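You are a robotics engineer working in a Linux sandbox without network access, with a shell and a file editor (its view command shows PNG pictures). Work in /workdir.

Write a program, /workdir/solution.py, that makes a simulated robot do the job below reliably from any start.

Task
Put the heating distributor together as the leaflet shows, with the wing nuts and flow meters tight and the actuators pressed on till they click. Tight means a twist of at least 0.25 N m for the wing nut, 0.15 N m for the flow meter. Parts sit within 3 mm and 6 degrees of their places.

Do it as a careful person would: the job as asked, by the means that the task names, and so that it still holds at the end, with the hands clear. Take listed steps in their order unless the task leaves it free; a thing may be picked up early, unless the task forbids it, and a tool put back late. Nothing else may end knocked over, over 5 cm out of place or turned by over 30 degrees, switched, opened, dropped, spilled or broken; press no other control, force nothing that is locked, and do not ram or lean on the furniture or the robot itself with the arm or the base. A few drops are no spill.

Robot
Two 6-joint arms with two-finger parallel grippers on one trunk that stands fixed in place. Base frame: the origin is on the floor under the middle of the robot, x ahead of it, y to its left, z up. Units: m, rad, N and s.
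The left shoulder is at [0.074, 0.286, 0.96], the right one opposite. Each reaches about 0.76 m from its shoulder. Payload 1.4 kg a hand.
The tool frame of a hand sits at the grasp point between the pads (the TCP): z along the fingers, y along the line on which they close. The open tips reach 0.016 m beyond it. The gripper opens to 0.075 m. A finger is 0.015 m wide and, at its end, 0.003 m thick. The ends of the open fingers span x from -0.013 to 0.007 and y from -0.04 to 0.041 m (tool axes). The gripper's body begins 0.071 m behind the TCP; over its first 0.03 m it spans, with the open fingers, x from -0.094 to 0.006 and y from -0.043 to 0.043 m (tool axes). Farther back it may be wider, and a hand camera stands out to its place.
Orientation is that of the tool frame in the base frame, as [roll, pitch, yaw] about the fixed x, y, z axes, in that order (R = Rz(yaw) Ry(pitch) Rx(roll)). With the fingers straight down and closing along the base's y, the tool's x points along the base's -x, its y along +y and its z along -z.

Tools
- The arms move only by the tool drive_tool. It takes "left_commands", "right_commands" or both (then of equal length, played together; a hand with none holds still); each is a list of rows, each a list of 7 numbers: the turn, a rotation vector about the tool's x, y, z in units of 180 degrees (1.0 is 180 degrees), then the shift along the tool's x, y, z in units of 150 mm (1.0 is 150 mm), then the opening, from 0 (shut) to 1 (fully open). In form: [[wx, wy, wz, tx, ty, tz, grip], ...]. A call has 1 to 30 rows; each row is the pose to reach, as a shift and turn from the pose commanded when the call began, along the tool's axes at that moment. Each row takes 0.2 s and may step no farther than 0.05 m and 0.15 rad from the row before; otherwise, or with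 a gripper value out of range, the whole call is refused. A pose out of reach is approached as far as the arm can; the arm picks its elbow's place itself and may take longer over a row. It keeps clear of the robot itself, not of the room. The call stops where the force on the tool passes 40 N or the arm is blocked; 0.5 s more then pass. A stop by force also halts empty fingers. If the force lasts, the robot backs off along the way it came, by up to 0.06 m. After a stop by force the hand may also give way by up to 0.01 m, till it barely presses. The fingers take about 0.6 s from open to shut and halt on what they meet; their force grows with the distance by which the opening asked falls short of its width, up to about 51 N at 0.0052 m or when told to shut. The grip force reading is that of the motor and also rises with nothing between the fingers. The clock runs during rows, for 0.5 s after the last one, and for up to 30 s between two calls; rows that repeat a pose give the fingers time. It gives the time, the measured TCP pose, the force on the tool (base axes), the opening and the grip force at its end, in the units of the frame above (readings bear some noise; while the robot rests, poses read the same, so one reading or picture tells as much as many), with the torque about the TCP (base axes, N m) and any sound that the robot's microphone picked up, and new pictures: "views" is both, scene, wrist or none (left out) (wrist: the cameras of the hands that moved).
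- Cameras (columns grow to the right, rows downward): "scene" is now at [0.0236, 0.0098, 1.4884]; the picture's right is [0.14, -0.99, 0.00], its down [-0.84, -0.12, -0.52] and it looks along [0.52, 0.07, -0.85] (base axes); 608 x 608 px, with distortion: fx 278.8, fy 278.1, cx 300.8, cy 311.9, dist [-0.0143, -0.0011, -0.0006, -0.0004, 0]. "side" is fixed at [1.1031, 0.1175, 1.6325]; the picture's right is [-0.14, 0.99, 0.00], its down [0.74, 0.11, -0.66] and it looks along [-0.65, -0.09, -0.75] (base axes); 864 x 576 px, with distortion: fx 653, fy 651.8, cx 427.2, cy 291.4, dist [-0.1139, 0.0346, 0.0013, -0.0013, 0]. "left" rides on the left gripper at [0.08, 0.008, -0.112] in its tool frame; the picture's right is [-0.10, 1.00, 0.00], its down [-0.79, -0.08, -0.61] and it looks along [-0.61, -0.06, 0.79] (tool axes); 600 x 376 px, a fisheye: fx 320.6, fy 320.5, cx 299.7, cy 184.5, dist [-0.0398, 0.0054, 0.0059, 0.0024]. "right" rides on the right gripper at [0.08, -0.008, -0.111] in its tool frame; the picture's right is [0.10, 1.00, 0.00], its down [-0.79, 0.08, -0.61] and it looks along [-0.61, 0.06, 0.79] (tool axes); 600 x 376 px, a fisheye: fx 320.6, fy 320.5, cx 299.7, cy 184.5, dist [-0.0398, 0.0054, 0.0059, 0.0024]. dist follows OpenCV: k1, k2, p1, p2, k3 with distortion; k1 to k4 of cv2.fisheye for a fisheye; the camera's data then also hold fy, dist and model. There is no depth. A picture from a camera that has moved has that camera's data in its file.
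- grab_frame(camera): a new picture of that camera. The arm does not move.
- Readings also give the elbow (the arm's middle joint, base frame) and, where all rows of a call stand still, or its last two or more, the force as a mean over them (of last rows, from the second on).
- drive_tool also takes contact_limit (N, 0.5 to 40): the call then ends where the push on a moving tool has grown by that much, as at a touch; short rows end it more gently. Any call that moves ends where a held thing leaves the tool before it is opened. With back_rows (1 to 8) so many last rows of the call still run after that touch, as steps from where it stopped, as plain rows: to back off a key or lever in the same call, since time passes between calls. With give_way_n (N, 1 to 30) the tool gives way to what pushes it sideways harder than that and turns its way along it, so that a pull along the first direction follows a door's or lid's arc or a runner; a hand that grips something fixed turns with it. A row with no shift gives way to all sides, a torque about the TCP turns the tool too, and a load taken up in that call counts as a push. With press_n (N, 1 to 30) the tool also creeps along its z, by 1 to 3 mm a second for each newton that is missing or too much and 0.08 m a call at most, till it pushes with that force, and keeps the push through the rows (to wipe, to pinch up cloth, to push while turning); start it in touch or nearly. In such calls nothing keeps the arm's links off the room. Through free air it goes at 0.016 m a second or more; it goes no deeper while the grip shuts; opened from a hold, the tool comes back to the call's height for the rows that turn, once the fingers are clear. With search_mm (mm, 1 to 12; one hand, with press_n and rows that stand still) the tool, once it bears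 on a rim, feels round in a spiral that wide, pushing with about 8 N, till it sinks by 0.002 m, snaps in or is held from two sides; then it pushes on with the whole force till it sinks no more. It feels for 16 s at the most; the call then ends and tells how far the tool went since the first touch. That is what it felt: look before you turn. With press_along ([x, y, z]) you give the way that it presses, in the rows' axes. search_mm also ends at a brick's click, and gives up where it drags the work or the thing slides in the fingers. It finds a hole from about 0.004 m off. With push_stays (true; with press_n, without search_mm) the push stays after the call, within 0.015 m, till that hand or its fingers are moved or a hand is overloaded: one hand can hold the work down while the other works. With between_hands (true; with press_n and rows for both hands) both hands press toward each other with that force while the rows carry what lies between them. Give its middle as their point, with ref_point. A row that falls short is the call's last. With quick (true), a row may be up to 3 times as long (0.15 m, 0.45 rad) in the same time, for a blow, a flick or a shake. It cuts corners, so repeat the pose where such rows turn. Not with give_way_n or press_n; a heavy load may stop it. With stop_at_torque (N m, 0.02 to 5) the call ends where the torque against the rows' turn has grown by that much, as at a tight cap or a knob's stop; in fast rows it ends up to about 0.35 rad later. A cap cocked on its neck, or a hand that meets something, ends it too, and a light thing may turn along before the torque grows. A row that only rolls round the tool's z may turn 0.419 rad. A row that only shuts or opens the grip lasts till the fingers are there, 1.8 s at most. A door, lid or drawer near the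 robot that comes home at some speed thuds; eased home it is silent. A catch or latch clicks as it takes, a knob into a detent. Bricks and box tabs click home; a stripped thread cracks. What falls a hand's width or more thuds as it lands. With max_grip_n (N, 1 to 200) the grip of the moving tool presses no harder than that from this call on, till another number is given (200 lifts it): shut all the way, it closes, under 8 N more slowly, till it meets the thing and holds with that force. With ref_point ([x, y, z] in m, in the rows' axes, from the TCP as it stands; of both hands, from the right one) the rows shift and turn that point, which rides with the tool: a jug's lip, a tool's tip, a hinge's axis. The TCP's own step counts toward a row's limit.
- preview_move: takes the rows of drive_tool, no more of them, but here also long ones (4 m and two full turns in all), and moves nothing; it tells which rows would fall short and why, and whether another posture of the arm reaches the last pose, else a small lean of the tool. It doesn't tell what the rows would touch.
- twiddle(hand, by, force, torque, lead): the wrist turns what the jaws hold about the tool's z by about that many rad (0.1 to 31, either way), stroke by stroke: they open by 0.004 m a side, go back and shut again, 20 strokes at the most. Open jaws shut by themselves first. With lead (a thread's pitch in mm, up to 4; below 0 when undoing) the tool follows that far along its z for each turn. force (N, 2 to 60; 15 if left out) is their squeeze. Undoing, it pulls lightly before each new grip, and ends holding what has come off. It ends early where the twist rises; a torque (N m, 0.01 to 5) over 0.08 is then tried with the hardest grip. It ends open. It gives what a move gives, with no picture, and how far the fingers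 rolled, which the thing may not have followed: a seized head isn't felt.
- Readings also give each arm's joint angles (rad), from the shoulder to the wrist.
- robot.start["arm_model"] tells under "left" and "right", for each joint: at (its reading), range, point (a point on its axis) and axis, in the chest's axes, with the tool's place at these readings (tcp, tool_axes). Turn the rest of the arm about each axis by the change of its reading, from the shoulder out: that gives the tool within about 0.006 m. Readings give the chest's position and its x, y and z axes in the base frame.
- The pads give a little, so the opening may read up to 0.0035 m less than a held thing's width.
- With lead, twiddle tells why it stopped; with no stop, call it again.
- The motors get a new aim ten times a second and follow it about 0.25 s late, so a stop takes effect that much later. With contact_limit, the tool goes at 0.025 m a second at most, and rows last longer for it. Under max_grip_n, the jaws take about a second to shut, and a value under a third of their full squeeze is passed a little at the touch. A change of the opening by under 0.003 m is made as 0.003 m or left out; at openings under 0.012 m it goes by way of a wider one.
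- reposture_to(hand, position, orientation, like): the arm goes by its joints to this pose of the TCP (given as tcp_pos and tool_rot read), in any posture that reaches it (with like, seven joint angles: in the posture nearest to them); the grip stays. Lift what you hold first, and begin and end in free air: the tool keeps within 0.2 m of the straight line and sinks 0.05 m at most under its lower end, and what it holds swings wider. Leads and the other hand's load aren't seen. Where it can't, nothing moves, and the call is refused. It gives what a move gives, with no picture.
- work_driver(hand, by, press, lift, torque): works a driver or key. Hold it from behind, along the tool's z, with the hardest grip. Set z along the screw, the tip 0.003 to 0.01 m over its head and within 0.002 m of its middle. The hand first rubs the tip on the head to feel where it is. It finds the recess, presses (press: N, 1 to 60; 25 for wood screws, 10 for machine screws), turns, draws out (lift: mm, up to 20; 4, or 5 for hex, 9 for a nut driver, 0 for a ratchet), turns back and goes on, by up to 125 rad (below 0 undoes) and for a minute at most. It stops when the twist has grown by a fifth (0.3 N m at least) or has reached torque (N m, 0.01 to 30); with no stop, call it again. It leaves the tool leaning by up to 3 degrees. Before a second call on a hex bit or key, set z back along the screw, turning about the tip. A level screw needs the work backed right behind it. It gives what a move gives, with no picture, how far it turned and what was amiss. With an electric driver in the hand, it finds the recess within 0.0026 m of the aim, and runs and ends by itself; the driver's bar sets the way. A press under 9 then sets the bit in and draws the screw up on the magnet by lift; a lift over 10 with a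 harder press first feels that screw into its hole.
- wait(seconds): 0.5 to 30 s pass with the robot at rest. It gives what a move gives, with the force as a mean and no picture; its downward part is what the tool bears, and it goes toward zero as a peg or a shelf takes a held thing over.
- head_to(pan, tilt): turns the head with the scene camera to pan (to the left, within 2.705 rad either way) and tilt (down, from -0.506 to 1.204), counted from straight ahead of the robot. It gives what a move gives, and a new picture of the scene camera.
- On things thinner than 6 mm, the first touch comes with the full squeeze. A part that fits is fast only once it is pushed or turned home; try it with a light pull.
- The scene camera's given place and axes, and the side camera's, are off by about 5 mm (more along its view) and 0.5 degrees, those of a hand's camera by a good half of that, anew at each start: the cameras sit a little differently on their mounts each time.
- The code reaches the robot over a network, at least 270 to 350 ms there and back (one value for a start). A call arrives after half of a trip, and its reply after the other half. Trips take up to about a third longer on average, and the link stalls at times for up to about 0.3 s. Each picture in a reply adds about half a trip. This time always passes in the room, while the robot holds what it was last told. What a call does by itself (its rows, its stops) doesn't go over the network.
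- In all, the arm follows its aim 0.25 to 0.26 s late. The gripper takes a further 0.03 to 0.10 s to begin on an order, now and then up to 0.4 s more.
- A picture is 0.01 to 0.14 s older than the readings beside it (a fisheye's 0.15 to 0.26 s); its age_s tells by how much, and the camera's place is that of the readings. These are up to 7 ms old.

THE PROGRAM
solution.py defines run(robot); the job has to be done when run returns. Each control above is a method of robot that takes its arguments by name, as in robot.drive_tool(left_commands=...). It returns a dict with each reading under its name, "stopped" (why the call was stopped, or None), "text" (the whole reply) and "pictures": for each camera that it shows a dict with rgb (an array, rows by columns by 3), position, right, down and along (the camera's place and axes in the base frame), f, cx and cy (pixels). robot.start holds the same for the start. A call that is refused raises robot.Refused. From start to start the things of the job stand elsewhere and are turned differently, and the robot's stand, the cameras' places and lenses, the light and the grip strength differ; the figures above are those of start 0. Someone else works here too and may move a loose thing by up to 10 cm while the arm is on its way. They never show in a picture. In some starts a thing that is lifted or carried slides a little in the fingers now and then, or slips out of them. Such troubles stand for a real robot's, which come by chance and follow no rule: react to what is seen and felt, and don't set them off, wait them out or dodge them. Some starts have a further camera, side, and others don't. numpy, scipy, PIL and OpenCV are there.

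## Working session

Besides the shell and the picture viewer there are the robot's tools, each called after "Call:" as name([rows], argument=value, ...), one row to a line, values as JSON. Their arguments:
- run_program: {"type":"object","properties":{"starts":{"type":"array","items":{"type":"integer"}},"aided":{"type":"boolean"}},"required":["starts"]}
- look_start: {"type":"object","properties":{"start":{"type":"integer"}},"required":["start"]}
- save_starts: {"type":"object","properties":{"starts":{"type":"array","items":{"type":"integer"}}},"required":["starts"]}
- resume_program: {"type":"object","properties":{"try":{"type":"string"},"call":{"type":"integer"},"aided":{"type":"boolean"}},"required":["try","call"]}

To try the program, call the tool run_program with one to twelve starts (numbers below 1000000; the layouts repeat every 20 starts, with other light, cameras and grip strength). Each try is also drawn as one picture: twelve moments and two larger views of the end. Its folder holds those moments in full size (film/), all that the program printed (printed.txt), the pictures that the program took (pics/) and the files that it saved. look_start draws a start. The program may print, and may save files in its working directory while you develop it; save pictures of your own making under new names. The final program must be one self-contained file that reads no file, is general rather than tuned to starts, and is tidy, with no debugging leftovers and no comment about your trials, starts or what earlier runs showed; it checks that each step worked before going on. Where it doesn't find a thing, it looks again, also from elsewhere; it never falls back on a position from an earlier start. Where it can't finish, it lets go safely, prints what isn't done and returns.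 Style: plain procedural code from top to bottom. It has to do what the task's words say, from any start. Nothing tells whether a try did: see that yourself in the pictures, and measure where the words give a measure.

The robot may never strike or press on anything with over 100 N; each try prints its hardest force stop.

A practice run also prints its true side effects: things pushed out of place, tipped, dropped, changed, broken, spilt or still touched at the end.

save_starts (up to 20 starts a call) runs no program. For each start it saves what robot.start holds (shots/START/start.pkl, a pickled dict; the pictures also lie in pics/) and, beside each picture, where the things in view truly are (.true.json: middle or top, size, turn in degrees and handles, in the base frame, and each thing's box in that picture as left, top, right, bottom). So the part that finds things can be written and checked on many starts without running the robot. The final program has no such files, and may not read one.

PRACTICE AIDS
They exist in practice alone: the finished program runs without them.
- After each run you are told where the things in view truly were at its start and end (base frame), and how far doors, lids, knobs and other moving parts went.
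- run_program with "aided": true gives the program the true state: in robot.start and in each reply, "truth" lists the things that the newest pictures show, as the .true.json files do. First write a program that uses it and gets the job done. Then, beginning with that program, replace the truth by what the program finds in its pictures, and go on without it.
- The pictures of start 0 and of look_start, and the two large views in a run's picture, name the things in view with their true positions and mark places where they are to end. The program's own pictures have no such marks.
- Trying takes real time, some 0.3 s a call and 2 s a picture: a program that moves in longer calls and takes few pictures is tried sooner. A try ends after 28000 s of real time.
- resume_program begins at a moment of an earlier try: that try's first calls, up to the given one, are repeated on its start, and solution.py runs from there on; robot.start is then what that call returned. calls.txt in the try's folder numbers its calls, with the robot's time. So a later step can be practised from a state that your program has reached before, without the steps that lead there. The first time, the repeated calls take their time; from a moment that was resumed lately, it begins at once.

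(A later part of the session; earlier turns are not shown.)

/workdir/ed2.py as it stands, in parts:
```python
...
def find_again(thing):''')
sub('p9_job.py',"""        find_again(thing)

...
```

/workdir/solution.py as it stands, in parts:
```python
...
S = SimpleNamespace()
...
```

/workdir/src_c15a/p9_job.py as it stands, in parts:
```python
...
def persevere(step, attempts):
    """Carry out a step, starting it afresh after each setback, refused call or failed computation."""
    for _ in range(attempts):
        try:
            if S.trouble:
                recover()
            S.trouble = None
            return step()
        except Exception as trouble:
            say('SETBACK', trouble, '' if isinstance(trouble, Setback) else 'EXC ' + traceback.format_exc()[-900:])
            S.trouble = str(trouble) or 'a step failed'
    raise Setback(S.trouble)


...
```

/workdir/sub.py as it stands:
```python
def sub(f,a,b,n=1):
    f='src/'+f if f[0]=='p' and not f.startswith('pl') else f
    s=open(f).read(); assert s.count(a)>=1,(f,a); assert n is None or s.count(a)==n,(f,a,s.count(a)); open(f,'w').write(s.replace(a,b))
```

```bash
cd /workdir; while pgrep -f kin.py >/dev/null; do sleep 3; done; cat kin.txt | head -70
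```

```text
layout 0 {}
  [1 2s] aside strap left False [0.37 0.22 0.74]
  end 864 calls 30 s
layout 2 {}
  [1 1s] aside actuator left False [ 0.3738 -0.1     0.7601]
  [20 2s] aside nut right True [ 0.5747 -0.0692  0.7483]
  end 896 calls 34 s
layout 4 {}
  [1 3s] aside meter right True [ 0.61   -0.228   0.7531]
  [17 4s] aside meter right True [ 0.564  -0.1277  0.7531]
  end 841 calls 32 s
layout 6 {'holder': 0}
  [1 3s] aside meter left True [0.368  0.02   0.7531]
  end 843 calls 30 s
layout 8 {}
  [32 2s] rake actuator [-89.8   6.6  -0. ] [-1.5  0.1 -3.4] mm [ 0.   0.4 -0. ] deg
  [46 4s] aside strap left False [0.43 0.18 0.74]
  [63 5s] aside actuator right False [ 0.52   -0.4863  0.7601]
  [80 7s] aside meter right True [ 0.522  -0.34    0.7531]
  end 889 calls 30 s
layout 10 {}
  [1 1s] aside meter left False [ 0.324  -0.1677  0.7531]
  [20 3s] aside actuator left True [ 0.5427 -0.0731  0.7601]
  end 853 calls 34 s
layout 12 {}
  [1 1s] aside nut left False [0.34   0.2894 0.7483]
  [18 1s] aside actuator left False [0.3137 0.38   0.7601]
  end 854 calls 34 s
layout 14 {'holder': 0}
  [1 1s] aside meter left False [ 0.398  -0.1     0.7531]
  end 868 calls 29 s
layout 16 {}
  [15 1s] rake nut [-82.3 -36.5  -0. ] [-1.8 -0.  -3.3] mm [-0.   0.5  0. ] deg
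  [27 2s] aside meter left False [0.428  0.18   0.7531]
  end 887 calls 23 s
layout 18 {'holder': 0}
  end 839 calls 23 s
layout 1 {'holder': 0}
  end 810 calls 33 s
layout 3 {'holder': 0}
  [1 2s] aside meter right True [ 0.55   -0.052   0.7531]
  end 855 calls 30 s
layout 5 {}
  [1 1s] aside meter left False [0.28   0.388  0.7531]
  [17 3s] aside meter left True [0.248  0.06   0.7531]
  [33 3s] aside nut left False [0.4547 0.0108 0.7483]
  [51 4s] aside strap left False [0.28 0.54 0.74]
  end 927 calls 41 s
layout 7 {}
  [14 1s] rake nut [-75.6 -48.8  -0. ] [-1.7  0.  -3.3] mm [0.  0.5 0. ] deg
  [28 3s] aside strap left False [0.43 0.26 0.74]
  [46 6s] aside meter right True [ 0.428  -0.02    0.7531]
  [63 7s] aside actuator right True [ 0.5537 -0.34    0.7601]
  end 940 calls 29 s
layout 9 {}
  [1 1s] aside meter right False [ 0.4    -0.372   0.7531]
  [17 2s] aside actuator right True [ 0.5931 -0.1573  0.7601]
  [32 6s] aside meter left True [0.386  0.0877 0.7531]
  end 854 calls 33 s
layout 11 {'holder': 0}
  end 807 calls 28 s
layout 13 {'holder': 0}
  end 809 calls 29 s
layout 15 {}
  [1 1s] aside meter right False [ 0.578  -0.26    0.7531]
  end 899 calls 26 s
layout 17 {'holder': 0}
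  end 862 calls 29 s
layout 19 {}
  [15 2s] rake actuator [-89.8   6.2  -0. ] [-1.6 -0.2 -3.4] mm [-0.1  0.5 -0. ] deg
```

```bash
cd /workdir; tail -2 t2.txt | cut -c1-100; python3 - <<'E'
exec(open('sub.py').read())
sub('p9_job.py',"""            S.trouble = str(trouble) or 'a step failed'
""","""            S.trouble = str(trouble) or 'a step failed'
            print('Setback:', S.trouble)
""")
E
rm -rf src_c15a; cp -r src src_c15a; python3 final.py final_c15a.py; wc -l final_c15a.py; cat exp.py; python3 build.py exp.py; python3 -m py_compile solution.py && echo ok
```

```text
  [849 27s] plan actuator left 1  0.04 [-0.  4. 39.]  55/93 -> 35/4 [0.535 0.16  0.825] 4.3
  end 875 calls 28 s
undefined set()
unused set()
unused in fitting {'rest', 'seats', 'pushes', 'grip', 'entry', 'base', 'turns', 'play'}
2484 lines; longest 143 over 140: 2
2483 final_c15a.py
def main(robot):
    global begin,get_bearings,clear_the_way,checkpoint
    AIDED[0]=1
    if RESUME:
        begin=lambda r:None; get_bearings=lambda:None
        if any(t.place is not None for t in S.things): clear_the_way=lambda:None
    job(robot)
ok
```

Call:
run_program(starts=[701,704,706,707,708,710,711,712,713,714,715,719], aided=true)

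```text
start 701: the program ran to its end; ended at 2805 s after 1035 calls; force stops 0; side effects: none; picture: runs/060_start701/film.png
truly, at the start (base frame, m): distributor stand middle [0.506, 0.002, 0.793], turned 98.0 degrees; red flow bar middle [0.44, 0.266, 0.788], turned 13.0 degrees; blue return bar middle [0.42, 0.352, 0.788], turned 13.0 degrees; clamp strap middle [0.341, 0.109, 0.747], turned 8.0 degrees; clamp strap middle [0.313, -0.132, 0.747], turned 168.0 degrees; wing nut middle [0.306, -0.266, 0.748], turned 21.0 degrees; wing nut middle [0.351, -0.002, 0.748], turned -17.0 degrees; flow meter middle [0.519, -0.41, 0.753], turned 127.0 degrees; valve actuator middle [0.53, -0.237, 0.76], turned -68.0 degrees; flow meter middle [0.489, -0.342, 0.753], turned 81.0 degrees; valve actuator middle [0.313, -0.335, 0.76], turned 135.0 degrees; flow meter middle [0.361, -0.425, 0.753], turned 47.0 degrees; valve actuator middle [0.68, -0.329, 0.76], turned 3.0 degrees; meter holder middle [0.442, -0.283, 0.751], turned -88.0 degrees; thumb screw middle [0.35, -0.545, 0.762], turned -90.0 degrees; bar rest middle [0.447, 0.313, 0.76], turned 13.0 degrees
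truly, at the end (base frame, m): distributor stand middle [0.506, 0.002, 0.793], turned 98.0 degrees; red flow bar middle [0.455, -0.022, 0.804], turned 98.0 degrees; blue return bar middle [0.564, -0.007, 0.804], turned 98.0 degrees; clamp strap middle [0.521, -0.101, 0.822], turned -82.0 degrees; clamp strap middle [0.493, 0.106, 0.822], turned -82.0 degrees; wing nut middle [0.521, -0.102, 0.841], turned 118.0 degrees; wing nut middle [0.492, 0.106, 0.841], turned -163.0 degrees; flow meter middle [0.446, 0.045, 0.857], turned 172.0 degrees; valve actuator middle [0.561, 0.01, 0.851], turned 4.0 degrees; flow meter middle [0.459, -0.055, 0.857], turned -147.0 degrees; valve actuator middle [0.568, -0.04, 0.85], turned -171.0 degrees; flow meter middle [0.452, -0.005, 0.857], turned -161.0 degrees; valve actuator middle [0.555, 0.059, 0.851], turned 91.0 degrees; thumb screw middle [0.35, -0.545, 0.762], turned -90.0 degrees; thumb screw middle [0.35, -0.587, 0.762], turned -90.0 degrees; thumb screw middle [0.35, -0.629, 0.762], turned -90.0 degrees
Setback: the nut slipped from the fingers
Setback: the nut is not where it was

start 704: the program ran to its end; ended at 3037 s after 1153 calls; force stops 0; side effects: none; picture: runs/060_start704/film.png
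truly, at the start (base frame, m): distributor stand middle [0.562, 0.156, 0.793], turned 180.0 degrees; red flow bar middle [0.469, 0.441, 0.788], turned 11.0 degrees; blue return bar middle [0.453, 0.528, 0.788], turned 11.0 degrees; clamp strap middle [0.367, 0.215, 0.747], turned -174.0 degrees; clamp strap middle [0.419, -0.094, 0.747], turned 170.0 degrees; wing nut middle [0.42, -0.227, 0.748], turned -80.0 degrees; wing nut middle [0.363, -0.238, 0.748], turned 113.0 degrees; flow meter middle [0.349, 0.096, 0.753], turned 5.0 degrees; valve actuator middle [0.477, -0.306, 0.76], turned -104.0 degrees; flow meter middle [0.676, 0.017, 0.753], turned 114.0 degrees; valve actuator middle [0.634, -0.177, 0.76], turned -22.0 degrees; flow meter middle [0.662, -0.031, 0.753], turned 9.0 degrees; valve actuator middle [0.575, -0.022, 0.76], turned 178.0 degrees; meter holder middle [0.495, -0.13, 0.751], turned -90.0 degrees; thumb screw middle [0.4, -0.395, 0.762], turned -90.0 degrees; thumb screw middle [0.4, -0.437, 0.762], turned -90.0 degrees
truly, at the end (base frame, m): distributor stand middle [0.562, 0.156, 0.793], turned 180.0 degrees; red flow bar middle [0.58, 0.101, 0.804], turned 179.0 degrees; blue return bar middle [0.58, 0.211, 0.804], turned 180.0 degrees; clamp strap middle [0.458, 0.156, 0.822], turned 180.0 degrees; clamp strap middle [0.668, 0.154, 0.822], turned 179.0 degrees; wing nut middle [0.667, 0.155, 0.841], turned -86.0 degrees; wing nut middle [0.457, 0.157, 0.841], turned 156.0 degrees; flow meter middle [0.613, 0.1, 0.857], turned -127.0 degrees; valve actuator middle [0.613, 0.211, 0.851], turned 118.0 degrees; flow meter middle [0.513, 0.102, 0.857], turned -123.0 degrees; valve actuator middle [0.513, 0.212, 0.851], turned -88.0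 degrees; flow meter middle [0.563, 0.101, 0.857], turned -146.0 degrees; valve actuator middle [0.563, 0.211, 0.851], turned 119.0 degrees; thumb screw middle [0.4, -0.521, 0.762], turned -90.0 degrees; thumb screw middle [0.4, -0.479, 0.762], turned -90.0 degrees; thumb screw middle [0.4, -0.437, 0.762], turned -90.0 degrees

start 706: the program ran to its end; ended at 2878 s after 1139 calls; force stops 0; side effects: none; picture: runs/060_start706/film.png
truly, at the start (base frame, m): distributor stand middle [0.536, 0.224, 0.793], turned -86.0 degrees; red flow bar middle [0.43, 0.492, 0.788], turned -6.0 degrees; blue return bar middle [0.439, 0.579, 0.788], turned -6.0 degrees; clamp strap middle [0.348, 0.205, 0.747], turned -175.0 degrees; clamp strap middle [0.286, -0.069, 0.747], turned 165.0 degrees; wing nut middle [0.324, -0.21, 0.748], turned 127.0 degrees; wing nut middle [0.294, 0.172, 0.748], turned -27.0 degrees; flow meter middle [0.264, 0.017, 0.753], turned 145.0 degrees; valve actuator middle [0.608, -0.032, 0.76], turned 84.0 degrees; flow meter middle [0.597, 0.029, 0.753], turned 34.0 degrees; valve actuator middle [0.337, 0.081, 0.76], turned -18.0 degrees; flow meter middle [0.489, -0.039, 0.753], turned 35.0 degrees; valve actuator middle [0.601, -0.157, 0.76], turned -83.0 degrees; meter holder middle [0.47, -0.1, 0.751], turned -65.0 degrees; thumb screw middle [0.35, -0.345, 0.762], turned -90.0 degrees; bar rest middle [0.452, 0.534, 0.76], turned -6.0 degrees
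truly, at the end (base frame, m): distributor stand middle [0.536, 0.224, 0.793], turned -86.0 degrees; red flow bar middle [0.59, 0.246, 0.804], turned -86.0 degrees; blue return bar middle [0.48, 0.237, 0.804], turned -86.0 degrees; clamp strap middle [0.529, 0.329, 0.822], turned -86.0 degrees; clamp strap middle [0.543, 0.121, 0.822], turned -85.0 degrees; wing nut middle [0.544, 0.12, 0.841], turned -168.0 degrees; wing nut middle [0.529, 0.329, 0.841], turned 78.0 degrees; flow meter middle [0.591, 0.229, 0.857], turned -82.0 degrees; valve actuator middle [0.485, 0.171, 0.851], turned 3.0 degrees; flow meter middle [0.588, 0.279, 0.857], turned -149.0 degrees; valve actuator middle [0.478, 0.27, 0.851], turned -89.0 degrees; flow meter middle [0.595, 0.179, 0.857], turned 121.0 degrees; valve actuator middle [0.481, 0.22, 0.851], turned -118.0 degrees; thumb screw middle [0.35, -0.471, 0.762], turned -90.0 degrees; cable entry plate middle [0.325, -0.655, 0.753], turned -90.0 degrees; blanking plug middle [0.35, -0.527, 0.748], turned -90.0 degrees
Setback: the nut does not lie as expected
Setback: the nut does not lie as expected

start 707: the program ran to its end; ended at 3853 s after 1629 calls; force stops 0; side effects: none; picture: runs/060_start707/film.png
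truly, at the start (base frame, m): distributor stand middle [0.617, 0.106, 0.793], turned -79.0 degrees; red flow bar middle [0.49, 0.389, 0.788], turned 3.0 degrees; blue return bar middle [0.485, 0.477, 0.788], turned 3.0 degrees; clamp strap middle [0.556, 0.287, 0.747], turned 92.0 degrees; clamp strap middle [0.414, -0.037, 0.747], turned 12.0 degrees; wing nut middle [0.797, -0.209, 0.748], turned 119.0 degrees; wing nut middle [0.431, -0.312, 0.748], turned -150.0 degrees; flow meter middle [0.617, -0.105, 0.753], turned 97.0 degrees; valve actuator middle [0.674, -0.346, 0.76], turned -77.0 degrees; flow meter middle [0.512, -0.124, 0.753], turned -130.0 degrees; valve actuator middle [0.703, -0.117, 0.76], turned 72.0 degrees; flow meter middle [0.418, 0.063, 0.753], turned 117.0 degrees; valve actuator middle [0.44, -0.228, 0.76], turned -48.0 degrees; meter holder middle [0.594, -0.187, 0.751], turned -72.0 degrees; thumb screw middle [0.45, -0.445, 0.762], turned -90.0 degrees; thumb screw middle [0.45, -0.487, 0.762], turned -90.0 degrees
truly, at the end (base frame, m): distributor stand middle [0.617, 0.106, 0.793], turned -80.0 degrees; red flow bar middle [0.668, 0.133, 0.804], turned -80.0 degrees; blue return bar middle [0.56, 0.113, 0.804], turned -79.0 degrees; clamp strap middle [0.597, 0.209, 0.822], turned 101.0 degrees; clamp strap middle [0.637, 0.004, 0.822], turned -80.0 degrees; wing nut middle [0.636, 0.003, 0.841], turned 65.0 degrees; wing nut middle [0.598, 0.21, 0.841], turned 100.0 degrees; flow meter middle [0.662, 0.166, 0.857], turned -152.0 degrees; valve actuator middle [0.554, 0.145, 0.85], turned 114.0 degrees; flow meter middle [0.671, 0.117, 0.857], turned 148.0 degrees; valve actuator middle [0.563, 0.096, 0.85], turned 51.0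 degrees; flow meter middle [0.68, 0.067, 0.857], turned 165.0 degrees; valve actuator middle [0.572, 0.047, 0.85], turned -139.0 degrees; thumb screw middle [0.45, -0.529, 0.762], turned -90.0 degrees; thumb screw middle [0.45, -0.571, 0.762], turned -90.0 degrees; thumb screw middle [0.45, -0.487, 0.762], turned -90.0 degrees
Setback: the actuator slipped from the fingers

start 708: the program ran to its end; ended at 3389 s after 1394 calls; force stops 0; side effects: none; picture: runs/060_start708/film.png
truly, at the start (base frame, m): distributor stand middle [0.572, -0.01, 0.793], turned -95.0 degrees; red flow bar middle [0.57, 0.285, 0.788], turned 14.0 degrees; blue return bar middle [0.549, 0.37, 0.788], turned 14.0 degrees; clamp strap middle [0.541, 0.173, 0.747], turned -86.0 degrees; clamp strap middle [0.43, -0.085, 0.747], turned 0.0 degrees; wing nut middle [0.394, -0.352, 0.748], turned 126.0 degrees; wing nut middle [0.367, -0.006, 0.748], turned 122.0 degrees; flow meter middle [0.562, -0.401, 0.753], turned -119.0 degrees; valve actuator middle [0.665, -0.236, 0.76], turned -104.0 degrees; flow meter middle [0.383, -0.131, 0.753], turned -126.0 degrees; valve actuator middle [0.797, -0.354, 0.76], turned 70.0 degrees; flow meter middle [0.728, -0.141, 0.753], turned -43.0 degrees; valve actuator middle [0.449, -0.261, 0.76], turned -169.0 degrees; thumb screw middle [0.45, -0.545, 0.762], turned -90.0 degrees; thumb screw middle [0.45, -0.587, 0.762], turned -90.0 degrees; thumb screw middle [0.45, -0.629, 0.762], turned -90.0 degrees
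truly, at the end (base frame, m): distributor stand middle [0.572, -0.01, 0.793], turned -95.0 degrees; red flow bar middle [0.629, 0.001, 0.804], turned -95.0 degrees; blue return bar middle [0.519, 0.012, 0.804], turned -95.0 degrees; clamp strap middle [0.581, 0.093, 0.822], turned -95.0 degrees; clamp strap middle [0.562, -0.115, 0.822], turned -96.0 degrees; wing nut middle [0.562, -0.115, 0.841], turned 35.0 degrees; wing nut middle [0.582, 0.094, 0.841], turned -9.0 degrees; flow meter middle [0.622, -0.066, 0.857], turned -160.0 degrees; valve actuator middle [0.517, -0.005, 0.851], turned -147.0 degrees; flow meter middle [0.627, -0.016, 0.857], turned -9.0 degrees; valve actuator middle [0.512, -0.055, 0.851], turned -26.0 degrees; flow meter middle [0.632, 0.034, 0.857], turned 73.0 degrees; valve actuator middle [0.522, 0.045, 0.851], turned -129.0 degrees; thumb screw middle [0.45, -0.545, 0.762], turned -90.0 degrees; thumb screw middle [0.45, -0.587, 0.762], turned -90.0 degrees; thumb screw middle [0.45, -0.629, 0.762], turned -90.0 degrees
Setback: the right arm does not get to its goal
Setback: the meter does not lie as expected

start 710: the program ran to its end; ended at 3121 s after 1211 calls; force stops 0; side effects: none; picture: runs/060_start710/film.png
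truly, at the start (base frame, m): distributor stand middle [0.493, 0.242, 0.793], turned -89.0 degrees; red flow bar middle [0.419, 0.445, 0.788], turned 0.0 degrees; blue return bar middle [0.474, 0.616, 0.778], turned -2.0 degrees; clamp strap middle [0.32, 0.276, 0.747], turned -12.0 degrees; clamp strap middle [0.343, 0.082, 0.747], turned 179.0 degrees; wing nut middle [0.712, -0.099, 0.748], turned -152.0 degrees; wing nut middle [0.346, -0.205, 0.748], turned -72.0 degrees; flow meter middle [0.362, 0.276, 0.753], turned -34.0 degrees; valve actuator middle [0.631, 0.148, 0.76], turned -92.0 degrees; flow meter middle [0.612, -0.048, 0.753], turned 61.0 degrees; valve actuator middle [0.578, 0.026, 0.76], turned -89.0 degrees; flow meter middle [0.342, -0.035, 0.753], turned -168.0 degrees; valve actuator middle [0.54, -0.192, 0.76], turned 41.0 degrees; thumb screw middle [0.35, -0.429, 0.762], turned -90.0 degrees; thumb screw middle [0.35, -0.387, 0.762], turned -90.0 degrees; thumb screw middle [0.35, -0.471, 0.762], turned -90.0 degrees
truly, at the end (base frame, m): distributor stand middle [0.493, 0.242, 0.793], turned -89.0 degrees; red flow bar middle [0.548, 0.26, 0.804], turned -89.0 degrees; blue return bar middle [0.437, 0.259, 0.804], turned -89.0 degrees; clamp strap middle [0.49, 0.347, 0.822], turned -90.0 degrees; clamp strap middle [0.494, 0.137, 0.822], turned -89.0 degrees; wing nut middle [0.494, 0.137, 0.841], turned 78.0 degrees; wing nut middle [0.491, 0.347, 0.841], turned 4.0 degrees; flow meter middle [0.547, 0.293, 0.857], turned -85.0 degrees; valve actuator middle [0.437, 0.292, 0.85], turned -71.0 degrees; flow meter middle [0.548, 0.243, 0.857], turned -16.0 degrees; valve actuator middle [0.438, 0.242, 0.85], turned -115.0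 degrees; flow meter middle [0.548, 0.193, 0.857], turned -121.0 degrees; valve actuator middle [0.438, 0.192, 0.85], turned -108.0 degrees; thumb screw middle [0.35, -0.471, 0.762], turned -90.0 degrees; blanking plug middle [0.35, -0.527, 0.748], turned -90.0 degrees; thumb screw middle [0.35, -0.429, 0.762], turned -90.0 degrees
Setback: the left arm cannot go straight to its goal
Setback: the nut slipped from the fingers
Setback: the actuator is not where it was

start 711: the program ran to its end; ended at 3612 s after 1626 calls; force stops 0; side effects: none; picture: runs/060_start711/film.png
truly, at the start (base frame, m): distributor stand middle [0.591, 0.165, 0.793], turned 98.0 degrees; red flow bar middle [0.523, 0.441, 0.788], turned 0.0 degrees; blue return bar middle [0.523, 0.529, 0.788], turned 0.0 degrees; clamp strap middle [0.408, 0.267, 0.747], turned 6.0 degrees; clamp strap middle [0.43, 0.065, 0.747], turned 0.0 degrees; wing nut middle [0.491, -0.06, 0.748], turned -88.0 degrees; wing nut middle [0.395, -0.008, 0.748], turned 88.0 degrees; flow meter middle [0.386, 0.146, 0.753], turned 165.0 degrees; valve actuator middle [0.663, -0.223, 0.76], turned 5.0 degrees; flow meter middle [0.39, -0.09, 0.753], turned -83.0 degrees; valve actuator middle [0.539, -0.278, 0.76], turned 104.0 degrees; flow meter middle [0.468, -0.036, 0.753], turned 3.0 degrees; valve actuator middle [0.447, -0.215, 0.76], turned -172.0 degrees; meter holder middle [0.545, -0.13, 0.751], turned -90.0 degrees; thumb screw middle [0.45, -0.395, 0.762], turned -90.0 degrees; thumb screw middle [0.45, -0.437, 0.762], turned -90.0 degrees
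truly, at the end (base frame, m): distributor stand middle [0.591, 0.165, 0.793], turned 98.0 degrees; red flow bar middle [0.54, 0.139, 0.804], turned 98.0 degrees; blue return bar middle [0.648, 0.156, 0.804], turned 98.0 degrees; clamp strap middle [0.575, 0.268, 0.822], turned -81.0 degrees; clamp strap middle [0.606, 0.06, 0.822], turned 99.0 degrees; wing nut middle [0.607, 0.061, 0.841], turned 95.0 degrees; wing nut middle [0.576, 0.269, 0.841], turned -98.0 degrees; flow meter middle [0.545, 0.107, 0.857], turned -170.0 degrees; valve actuator middle [0.638, 0.222, 0.85], turned 139.0 degrees; flow meter middle [0.537, 0.156, 0.857], turned -167.0 degrees; valve actuator middle [0.646, 0.173, 0.851], turned 158.0 degrees; flow meter middle [0.53, 0.205, 0.857], turned 42.0 degrees; valve actuator middle [0.653, 0.124, 0.851], turned -155.0 degrees; thumb screw middle [0.45, -0.521, 0.762], turned -90.0 degrees; thumb screw middle [0.45, -0.479, 0.762], turned -90.0 degrees; thumb screw middle [0.45, -0.437, 0.762], turned -90.0 degrees
Setback: the left arm does not get to its goal
Setback: the nut is not where it was
Setback: the nut slipped from the fingers
Setback: the nut slipped from the fingers
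Setback: the actuator does not go into its seat

start 712: the program ran to its end; ended at 2975 s after 1169 calls; force stops 0; side effects: none; picture: runs/060_start712/film.png
truly, at the start (base frame, m): distributor stand middle [0.494, 0.139, 0.793], turned 1.0 degrees; red flow bar middle [0.466, 0.466, 0.788], turned 0.0 degrees; blue return bar middle [0.528, 0.618, 0.76], turned -130.0 degrees; clamp strap middle [0.505, 0.273, 0.747], turned -95.0 degrees; clamp strap middle [0.504, 0.387, 0.747], turned -103.0 degrees; wing nut middle [0.308, 0.261, 0.748], turned -114.0 degrees; wing nut middle [0.326, -0.094, 0.748], turned 8.0 degrees; flow meter middle [0.342, -0.187, 0.753], turned 140.0 degrees; valve actuator middle [0.547, -0.066, 0.76], turned -106.0 degrees; flow meter middle [0.529, -0.236, 0.753], turned -13.0 degrees; valve actuator middle [0.302, 0.147, 0.76], turned -28.0 degrees; flow meter middle [0.515, -0.133, 0.753], turned 105.0 degrees; valve actuator middle [0.634, -0.1, 0.76], turned -75.0 degrees; meter holder middle [0.445, -0.08, 0.751], turned -90.0 degrees; thumb screw middle [0.35, -0.345, 0.762], turned -90.0 degrees; thumb screw middle [0.35, -0.387, 0.762], turned -90.0 degrees
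truly, at the end (base frame, m): distributor stand middle [0.494, 0.139, 0.793], turned 1.0 degrees; red flow bar middle [0.475, 0.194, 0.804], turned 1.0 degrees; blue return bar middle [0.477, 0.084, 0.804], turned 1.0 degrees; clamp strap middle [0.389, 0.137, 0.822], turned -180.0 degrees; clamp strap middle [0.598, 0.14, 0.822], turned 1.0 degrees; wing nut middle [0.389, 0.137, 0.841], turned 15.0 degrees; wing nut middle [0.599, 0.141, 0.841], turned 101.0 degrees; flow meter middle [0.442, 0.193, 0.857], turned 88.0 degrees; valve actuator middle [0.494, 0.084, 0.85], turned -100.0 degrees; flow meter middle [0.542, 0.195, 0.857], turned 90.0 degrees; valve actuator middle [0.544, 0.085, 0.85], turned -125.0 degrees; flow meter middle [0.492, 0.194, 0.857], turned 79.0 degrees; valve actuator middle [0.444, 0.083, 0.85], turned -16.0 degrees; thumb screw middle [0.35, -0.471, 0.762], turned -90.0 degrees; cable entry plate middle [0.325, -0.655, 0.753], turned -90.0 degrees; blanking plug middle [0.35, -0.527, 0.748], turned -90.0 degrees
Setback: the nut slipped from the fingers
Setback: the nut is not where it was
Setback: the actuator is not where it was

start 713: the program ran to its end; ended at 3086 s after 1163 calls; force stops 0; side effects: none; picture: runs/060_start713/film.png
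truly, at the start (base frame, m): distributor stand middle [0.513, 0.208, 0.793], turned -86.0 degrees; red flow bar middle [0.561, 0.444, 0.788], turned -10.0 degrees; blue return bar middle [0.575, 0.531, 0.788], turned -10.0 degrees; clamp strap middle [0.361, 0.302, 0.747], turned 8.0 degrees; clamp strap middle [0.371, 0.128, 0.747], turned -6.0 degrees; wing nut middle [0.346, -0.008, 0.748], turned 133.0 degrees; wing nut middle [0.288, -0.12, 0.748], turned 139.0 degrees; flow meter middle [0.602, -0.189, 0.753], turned -52.0 degrees; valve actuator middle [0.471, -0.303, 0.76], turned 84.0 degrees; flow meter middle [0.277, 0.101, 0.753], turned 142.0 degrees; valve actuator middle [0.569, 0.002, 0.76], turned 1.0 degrees; flow meter middle [0.572, -0.261, 0.753], turned 148.0 degrees; valve actuator middle [0.466, 0.021, 0.76], turned -3.0 degrees; thumb screw middle [0.35, -0.395, 0.762], turned -90.0 degrees; thumb screw middle [0.35, -0.437, 0.762], turned -90.0 degrees; thumb screw middle [0.35, -0.479, 0.762], turned -90.0 degrees
truly, at the end (base frame, m): distributor stand middle [0.513, 0.208, 0.793], turned -86.0 degrees; red flow bar middle [0.566, 0.229, 0.804], turned -86.0 degrees; blue return bar middle [0.457, 0.222, 0.804], turned -86.0 degrees; clamp strap middle [0.505, 0.312, 0.822], turned -86.0 degrees; clamp strap middle [0.521, 0.104, 0.822], turned 94.0 degrees; wing nut middle [0.52, 0.103, 0.841], turned -66.0 degrees; wing nut middle [0.506, 0.313, 0.841], turned -10.0 degrees; flow meter middle [0.567, 0.212, 0.857], turned 160.0 degrees; valve actuator middle [0.454, 0.255, 0.85], turned -104.0 degrees; flow meter middle [0.564, 0.262, 0.857], turned -104.0 degrees; valve actuator middle [0.461, 0.155, 0.85], turned -117.0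 degrees; flow meter middle [0.571, 0.163, 0.857], turned 158.0 degrees; valve actuator middle [0.458, 0.205, 0.85], turned -91.0 degrees; thumb screw middle [0.35, -0.521, 0.762], turned -90.0 degrees; thumb screw middle [0.35, -0.479, 0.762], turned -90.0 degrees; thumb screw middle [0.35, -0.437, 0.762], turned -90.0 degrees
Setback: the nut slipped from the fingers
Setback: the nut is not where it was
Setback: the actuator slipped from the fingers

start 714: the program ran to its end; ended at 2967 s after 1153 calls; force stops 0; side effects: none; picture: runs/060_start714/film.png
truly, at the start (base frame, m): distributor stand middle [0.519, 0.189, 0.793], turned -87.0 degrees; red flow bar middle [0.461, 0.383, 0.788], turned 0.0 degrees; blue return bar middle [0.461, 0.553, 0.778], turned 177.0 degrees; clamp strap middle [0.286, -0.012, 0.747], turned 1.0 degrees; clamp strap middle [0.328, 0.061, 0.747], turned 1.0 degrees; wing nut middle [0.338, -0.245, 0.748], turned -126.0 degrees; wing nut middle [0.313, -0.159, 0.748], turned 3.0 degrees; flow meter middle [0.414, -0.014, 0.753], turned 95.0 degrees; valve actuator middle [0.537, -0.105, 0.76], turned -22.0 degrees; flow meter middle [0.513, -0.025, 0.753], turned 43.0 degrees; valve actuator middle [0.665, -0.075, 0.76], turned 74.0 degrees; flow meter middle [0.587, -0.251, 0.753], turned -59.0 degrees; valve actuator middle [0.513, -0.19, 0.76], turned 108.0 degrees; meter holder middle [0.445, -0.13, 0.751], turned -90.0 degrees; thumb screw middle [0.35, -0.395, 0.762], turned -90.0 degrees; thumb screw middle [0.35, -0.437, 0.762], turned -90.0 degrees
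truly, at the end (base frame, m): distributor stand middle [0.518, 0.189, 0.793], turned -87.0 degrees; red flow bar middle [0.573, 0.209, 0.804], turned -87.0 degrees; blue return bar middle [0.463, 0.202, 0.804], turned -87.0 degrees; clamp strap middle [0.524, 0.085, 0.822], turned 94.0 degrees; clamp strap middle [0.512, 0.293, 0.822], turned 94.0 degrees; wing nut middle [0.524, 0.084, 0.841], turned 82.0 degrees; wing nut middle [0.513, 0.294, 0.841], turned 74.0 degrees; flow meter middle [0.576, 0.142, 0.857], turned 14.0 degrees; valve actuator middle [0.464, 0.185, 0.85], turned -131.0 degrees; flow meter middle [0.574, 0.192, 0.857], turned -152.0 degrees; valve actuator middle [0.467, 0.135, 0.85], turned -166.0 degrees; flow meter middle [0.571, 0.242, 0.857], turned 171.0 degrees; valve actuator middle [0.461, 0.235, 0.85], turned 128.0 degrees; thumb screw middle [0.35, -0.521, 0.762], turned -90.0 degrees; thumb screw middle [0.35, -0.479, 0.762], turned -90.0 degrees; thumb screw middle [0.35, -0.437, 0.762], turned -90.0 degrees
Setback: the nut slipped from the fingers

start 715: the program ran to its end; ended at 4013 s after 1632 calls; force stops 0; side effects: none; picture: runs/060_start715/film.png
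truly, at the start (base frame, m): distributor stand middle [0.594, 0.155, 0.793], turned -107.0 degrees; red flow bar middle [0.508, 0.393, 0.788], turned -13.0 degrees; blue return bar middle [0.609, 0.513, 0.765], turned 16.0 degrees; clamp strap middle [0.397, 0.23, 0.747], turned 6.0 degrees; clamp strap middle [0.43, 0.015, 0.747], turned 0.0 degrees; wing nut middle [0.378, 0.047, 0.748], turned 76.0 degrees; wing nut middle [0.38, -0.202, 0.748], turned 153.0 degrees; flow meter middle [0.536, -0.059, 0.753], turned 58.0 degrees; valve actuator middle [0.443, -0.179, 0.76], turned 80.0 degrees; flow meter middle [0.493, -0.307, 0.753], turned 30.0 degrees; valve actuator middle [0.403, -0.303, 0.76], turned 18.0 degrees; flow meter middle [0.383, -0.061, 0.753], turned 62.0 degrees; valve actuator middle [0.691, -0.183, 0.76], turned 130.0 degrees; meter holder middle [0.524, -0.175, 0.751], turned -97.0 degrees; bar rest middle [0.535, 0.432, 0.76], turned -13.0 degrees; thumb screw middle [0.45, -0.445, 0.762], turned -90.0 degrees
truly, at the end (base frame, m): distributor stand middle [0.594, 0.155, 0.793], turned -107.0 degrees; red flow bar middle [0.653, 0.155, 0.804], turned -107.0 degrees; blue return bar middle [0.547, 0.188, 0.804], turned -107.0 degrees; clamp strap middle [0.563, 0.056, 0.822], turned 73.0 degrees; clamp strap middle [0.625, 0.254, 0.822], turned 73.0 degrees; wing nut middle [0.626, 0.255, 0.841], turned 91.0 degrees; wing nut middle [0.563, 0.054, 0.841], turned 91.0 degrees; flow meter middle [0.662, 0.187, 0.857], turned 144.0 degrees; valve actuator middle [0.542, 0.172, 0.851], turned -110.0 degrees; flow meter middle [0.633, 0.091, 0.857], turned -111.0 degrees; valve actuator middle [0.557, 0.22, 0.85], turned 42.0 degrees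; flow meter middle [0.647, 0.139, 0.857], turned 136.0 degrees; valve actuator middle [0.527, 0.124, 0.851], turned -171.0 degrees; thumb screw middle [0.45, -0.529, 0.762], turned -90.0 degrees; thumb screw middle [0.45, -0.571, 0.762], turned -90.0 degrees; thumb screw middle [0.45, -0.487, 0.762], turned -90.0 degrees
Setback: the strap slipped from the fingers
Setback: the nut slipped from the fingers
Setback: the nut does not lie as expected
Setback: the left arm does not get to its goal
Setback: the right arm does not get to its goal
Setback: the meter is not where it was
Setback: the right arm does not get to its goal

start 719: the program ran to its end; ended at 4391 s after 1829 calls; force stops 0; side effects: none; picture: runs/060_start719/film.png
truly, at the start (base frame, m): distributor stand middle [0.59, 0.11, 0.793], turned -90.0 degrees; red flow bar middle [0.557, 0.362, 0.788], turned 0.0 degrees; blue return bar middle [0.525, 0.486, 0.782], turned 160.0 degrees; clamp strap middle [0.443, 0.194, 0.747], turned 17.0 degrees; clamp strap middle [0.395, -0.012, 0.747], turned 6.0 degrees; wing nut middle [0.394, -0.131, 0.748], turned 179.0 degrees; wing nut middle [0.433, -0.264, 0.748], turned 108.0 degrees; flow meter middle [0.686, -0.113, 0.753], turned 7.0 degrees; valve actuator middle [0.758, -0.243, 0.76], turned 119.0 degrees; flow meter middle [0.457, -0.102, 0.753], turned 110.0 degrees; valve actuator middle [0.416, -0.193, 0.76], turned -151.0 degrees; flow meter middle [0.725, 0.049, 0.753], turned -121.0 degrees; valve actuator middle [0.539, -0.36, 0.76], turned -8.0 degrees; meter holder middle [0.545, -0.18, 0.751], turned -90.0 degrees; bar rest middle [0.574, 0.406, 0.76], turned 0.0 degrees; thumb screw middle [0.45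, -0.445, 0.762], turned -90.0 degrees
truly, at the end (base frame, m): distributor stand middle [0.59, 0.11, 0.793], turned -90.0 degrees; red flow bar middle [0.645, 0.126, 0.804], turned -91.0 degrees; blue return bar middle [0.535, 0.127, 0.804], turned -90.0 degrees; clamp strap middle [0.589, 0.006, 0.822], turned -92.0 degrees; clamp strap middle [0.591, 0.214, 0.822], turned 89.0 degrees; wing nut middle [0.59, 0.215, 0.841], turned 83.0 degrees; wing nut middle [0.589, 0.005, 0.841], turned 142.0 degrees; flow meter middle [0.645, 0.109, 0.857], turned 162.0 degrees; valve actuator middle [0.535, 0.11, 0.851], turned -41.0 degrees; flow meter middle [0.645, 0.159, 0.857], turned -76.0 degrees; valve actuator middle [0.536, 0.16, 0.851], turned -109.0 degrees; flow meter middle [0.644, 0.059, 0.857], turned -162.0 degrees; valve actuator middle [0.535, 0.06, 0.851], turned -141.0 degrees; thumb screw middle [0.45, -0.529, 0.762], turned -90.0 degrees; thumb screw middle [0.45, -0.571, 0.762], turned -90.0 degrees; thumb screw middle [0.45, -0.487, 0.762], turned -90.0 degrees
Setback: the strap is not where it was
Setback: the right arm does not get to its goal
Setback: the fingers missed the red bar
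Setback: the left arm does not get to its goal
Setback: the left arm does not get to its goal
Setback: the nut does not come tight
Setback: the nut does not come tight
```

```bash
cd /workdir; cp final_c15a.py solution.py; ls runs/060_start719; grep -n -E "SETBACK|DONE|stroke plan" runs/060_start719/log.txt | cut -c1-200
```

```text
calls.txt
ck_actuator1.pkl
ck_actuator2.pkl
ck_actuator3.pkl
ck_blue1.pkl
ck_cal.pkl
ck_meter1.pkl
ck_meter2.pkl
ck_meter3.pkl
ck_nut1.pkl
ck_nut2.pkl
ck_red1.pkl
ck_strap1.pkl
ck_strap2.pkl
film
film.png
log.txt
pics
printed.txt
solution.py
views.pkl
39:[66 t198] SETBACK the strap is not where it was 
67:[94 t269] SETBACK the right arm does not get to its goal 
196:[240 t605] SETBACK the fingers missed the red bar 
235:[293 t701] DONE red bar ([0.646, 0.127, 0.804], -90.0, 0)
261:[331 t775] DONE blue bar ([0.536, 0.126, 0.804], -90.0, 0)
294:[378 t870] DONE strap ([0.59, 0.005, 0.822], -90.0, 0)
329:[416 t943] DONE strap ([0.591, 0.214, 0.822], 90.0, 0)
366:[494 t1092] stroke plan nut left 150.0 ['48', '48', '48', '48', '48', '48', '48', '48'] 0.0
397:[586 t1417] DONE nut ([0.59, 0.215, 0.841], 81.0, 0)
462:[687 t1607] stroke plan nut left 115.0 ['51', '40', '40', '40', '40', '40'] -7.8
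502:[772 t1847] SETBACK the left arm does not get to its goal 
503:[773 t1849] stroke plan nut left 115.0 ['51', '40', '40', '40', '40', '40'] -7.8
518:[802 t1929] SETBACK the left arm does not get to its goal 
519:[803 t1931] stroke plan nut left 115.0 ['54', '54', '54', '54', '48', '48'] -7.8
609:[957 t2356] SETBACK the nut does not come tight 
610:[957 t2356] stroke plan nut left 115.0 ['54', '54', '54', '54', '48', '48'] -7.8
685:[1091 t2669] SETBACK the nut does not come tight 
686:[1091 t2669] stroke plan nut left 115.0 ['54', '54', '54', '54', '48', '48'] -7.8
705:[1131 t2760] DONE nut ([0.589, 0.005, 0.841], 142.0, 0)
776:[1215 t2919] stroke plan meter left 75.0 ['54', '54', '54', '54'] 0.0
803:[1296 t3140] DONE meter ([0.644, 0.059, 0.857], -162.0, 0)
863:[1377 t3302] stroke plan meter left 90.0 ['51', '51', '51', '51', '51'] 0.0
884:[1443 t3499] DONE meter ([0.645, 0.109, 0.857], 162.0, 0)
962:[1537 t3686] stroke plan meter left 90.0 ['51', '51', '51', '51', '51'] 0.0
982:[1599 t3876] DONE meter ([0.645, 0.159, 0.857], -76.0, 0)
1031:[1667 t4027] DONE actuator ([0.536, 0.16, 0.851], -109.0, 0)
1074:[1735 t4179] DONE actuator ([0.535, 0.06, 0.851], -141.0, 0)
1133:[1826 t4381] DONE actuator ([0.535, 0.11, 0.851], -41.0, 0)
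```

```bash
cd /workdir; for r in runs/060_*; do echo "== $r EXC $(grep -c EXC $r/log.txt) OFF $(grep -c ' OFF' $r/log.txt) PECK $(grep -c PECK $r/log.txt)"; grep -B1 -E "DONE (nut|meter)" $r/log.txt | grep STROKE | sed -E 's/.*STROKE (\w+) ([0-9.]+) .*twist ([-0-9.]+) stiff ([0-9]+).*/\1:\2:\3:\4/' | tr '\n' ' '; echo; done
```

```text
== runs/060_start701 EXC 0 OFF 21 PECK 13
nut:2340.0:0.73:2 nut:2340.0:0.67:1 meter:1020.0:0.55:1 meter:1080.0:0.49:2 meter:1080.0:0.51:2 
== runs/060_start704 EXC 0 OFF 39 PECK 12
nut:2160.0:0.67:1 nut:3600.0:0.63:3 meter:980.0:0.39:1 meter:1050.0:0.46:1 
== runs/060_start706 EXC 0 OFF 29 PECK 15
nut:2340.0:0.6:2 nut:2340.0:0.67:1 meter:1080.0:0.58:2 meter:990.0:0.5:0 meter:1050.0:0.43:1 
== runs/060_start707 EXC 0 OFF 69 PECK 30
nut:2340.0:0.83:2 nut:4140.0:0.9:5 meter:1100.0:0.41:2 meter:1040.0:0.53:1 meter:1080.0:0.53:2 
== runs/060_start708 EXC 0 OFF 61 PECK 13
nut:2160.0:0.87:1 nut:3420.0:0.86:6 meter:1050.0:0.55:1 meter:1105.0:0.57:2 meter:1050.0:0.53:0 
== runs/060_start710 EXC 0 OFF 31 PECK 13
nut:2160.0:0.78:1 nut:2340.0:0.91:2 meter:1050.0:0.6:0 meter:1050.0:0.63:1 meter:1080.0:0.49:2 
== runs/060_start711 EXC 0 OFF 58 PECK 43
nut:2340.0:0.83:2 nut:3420.0:0.55:2 meter:980.0:0.47:1 meter:1080.0:0.34:2 meter:1020.0:0.55:1 
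== runs/060_start712 EXC 0 OFF 33 PECK 17
nut:2340.0:0.99:1 nut:2340.0:0.9:2 meter:1080.0:0.32:2 meter:960.0:0.45:1 meter:1080.0:0.62:2 
== runs/060_start713 EXC 0 OFF 24 PECK 20
nut:2160.0:0.92:1 nut:2160.0:0.81:1 meter:960.0:0.41:1 meter:1050.0:0.46:1 meter:1080.0:0.4:2 
== runs/060_start714 EXC 0 OFF 34 PECK 15
nut:2340.0:0.62:2 nut:2340.0:0.71:2 meter:1080.0:0.43:1 meter:1050.0:0.54:0 meter:1050.0:0.35:1 
== runs/060_start715 EXC 0 OFF 65 PECK 20
nut:3420.0:0.49:2 meter:1080.0:0.59:2 meter:1050.0:0.65:1 meter:1050.0:0.5:1 
== runs/060_start719 EXC 0 OFF 89 PECK 21
nut:2340.0:0.85:2 nut:7920.0:1.7:3 meter:1125.0:0.54:2 meter:1080.0:0.54:2 meter:1080.0:0.33:2 
```

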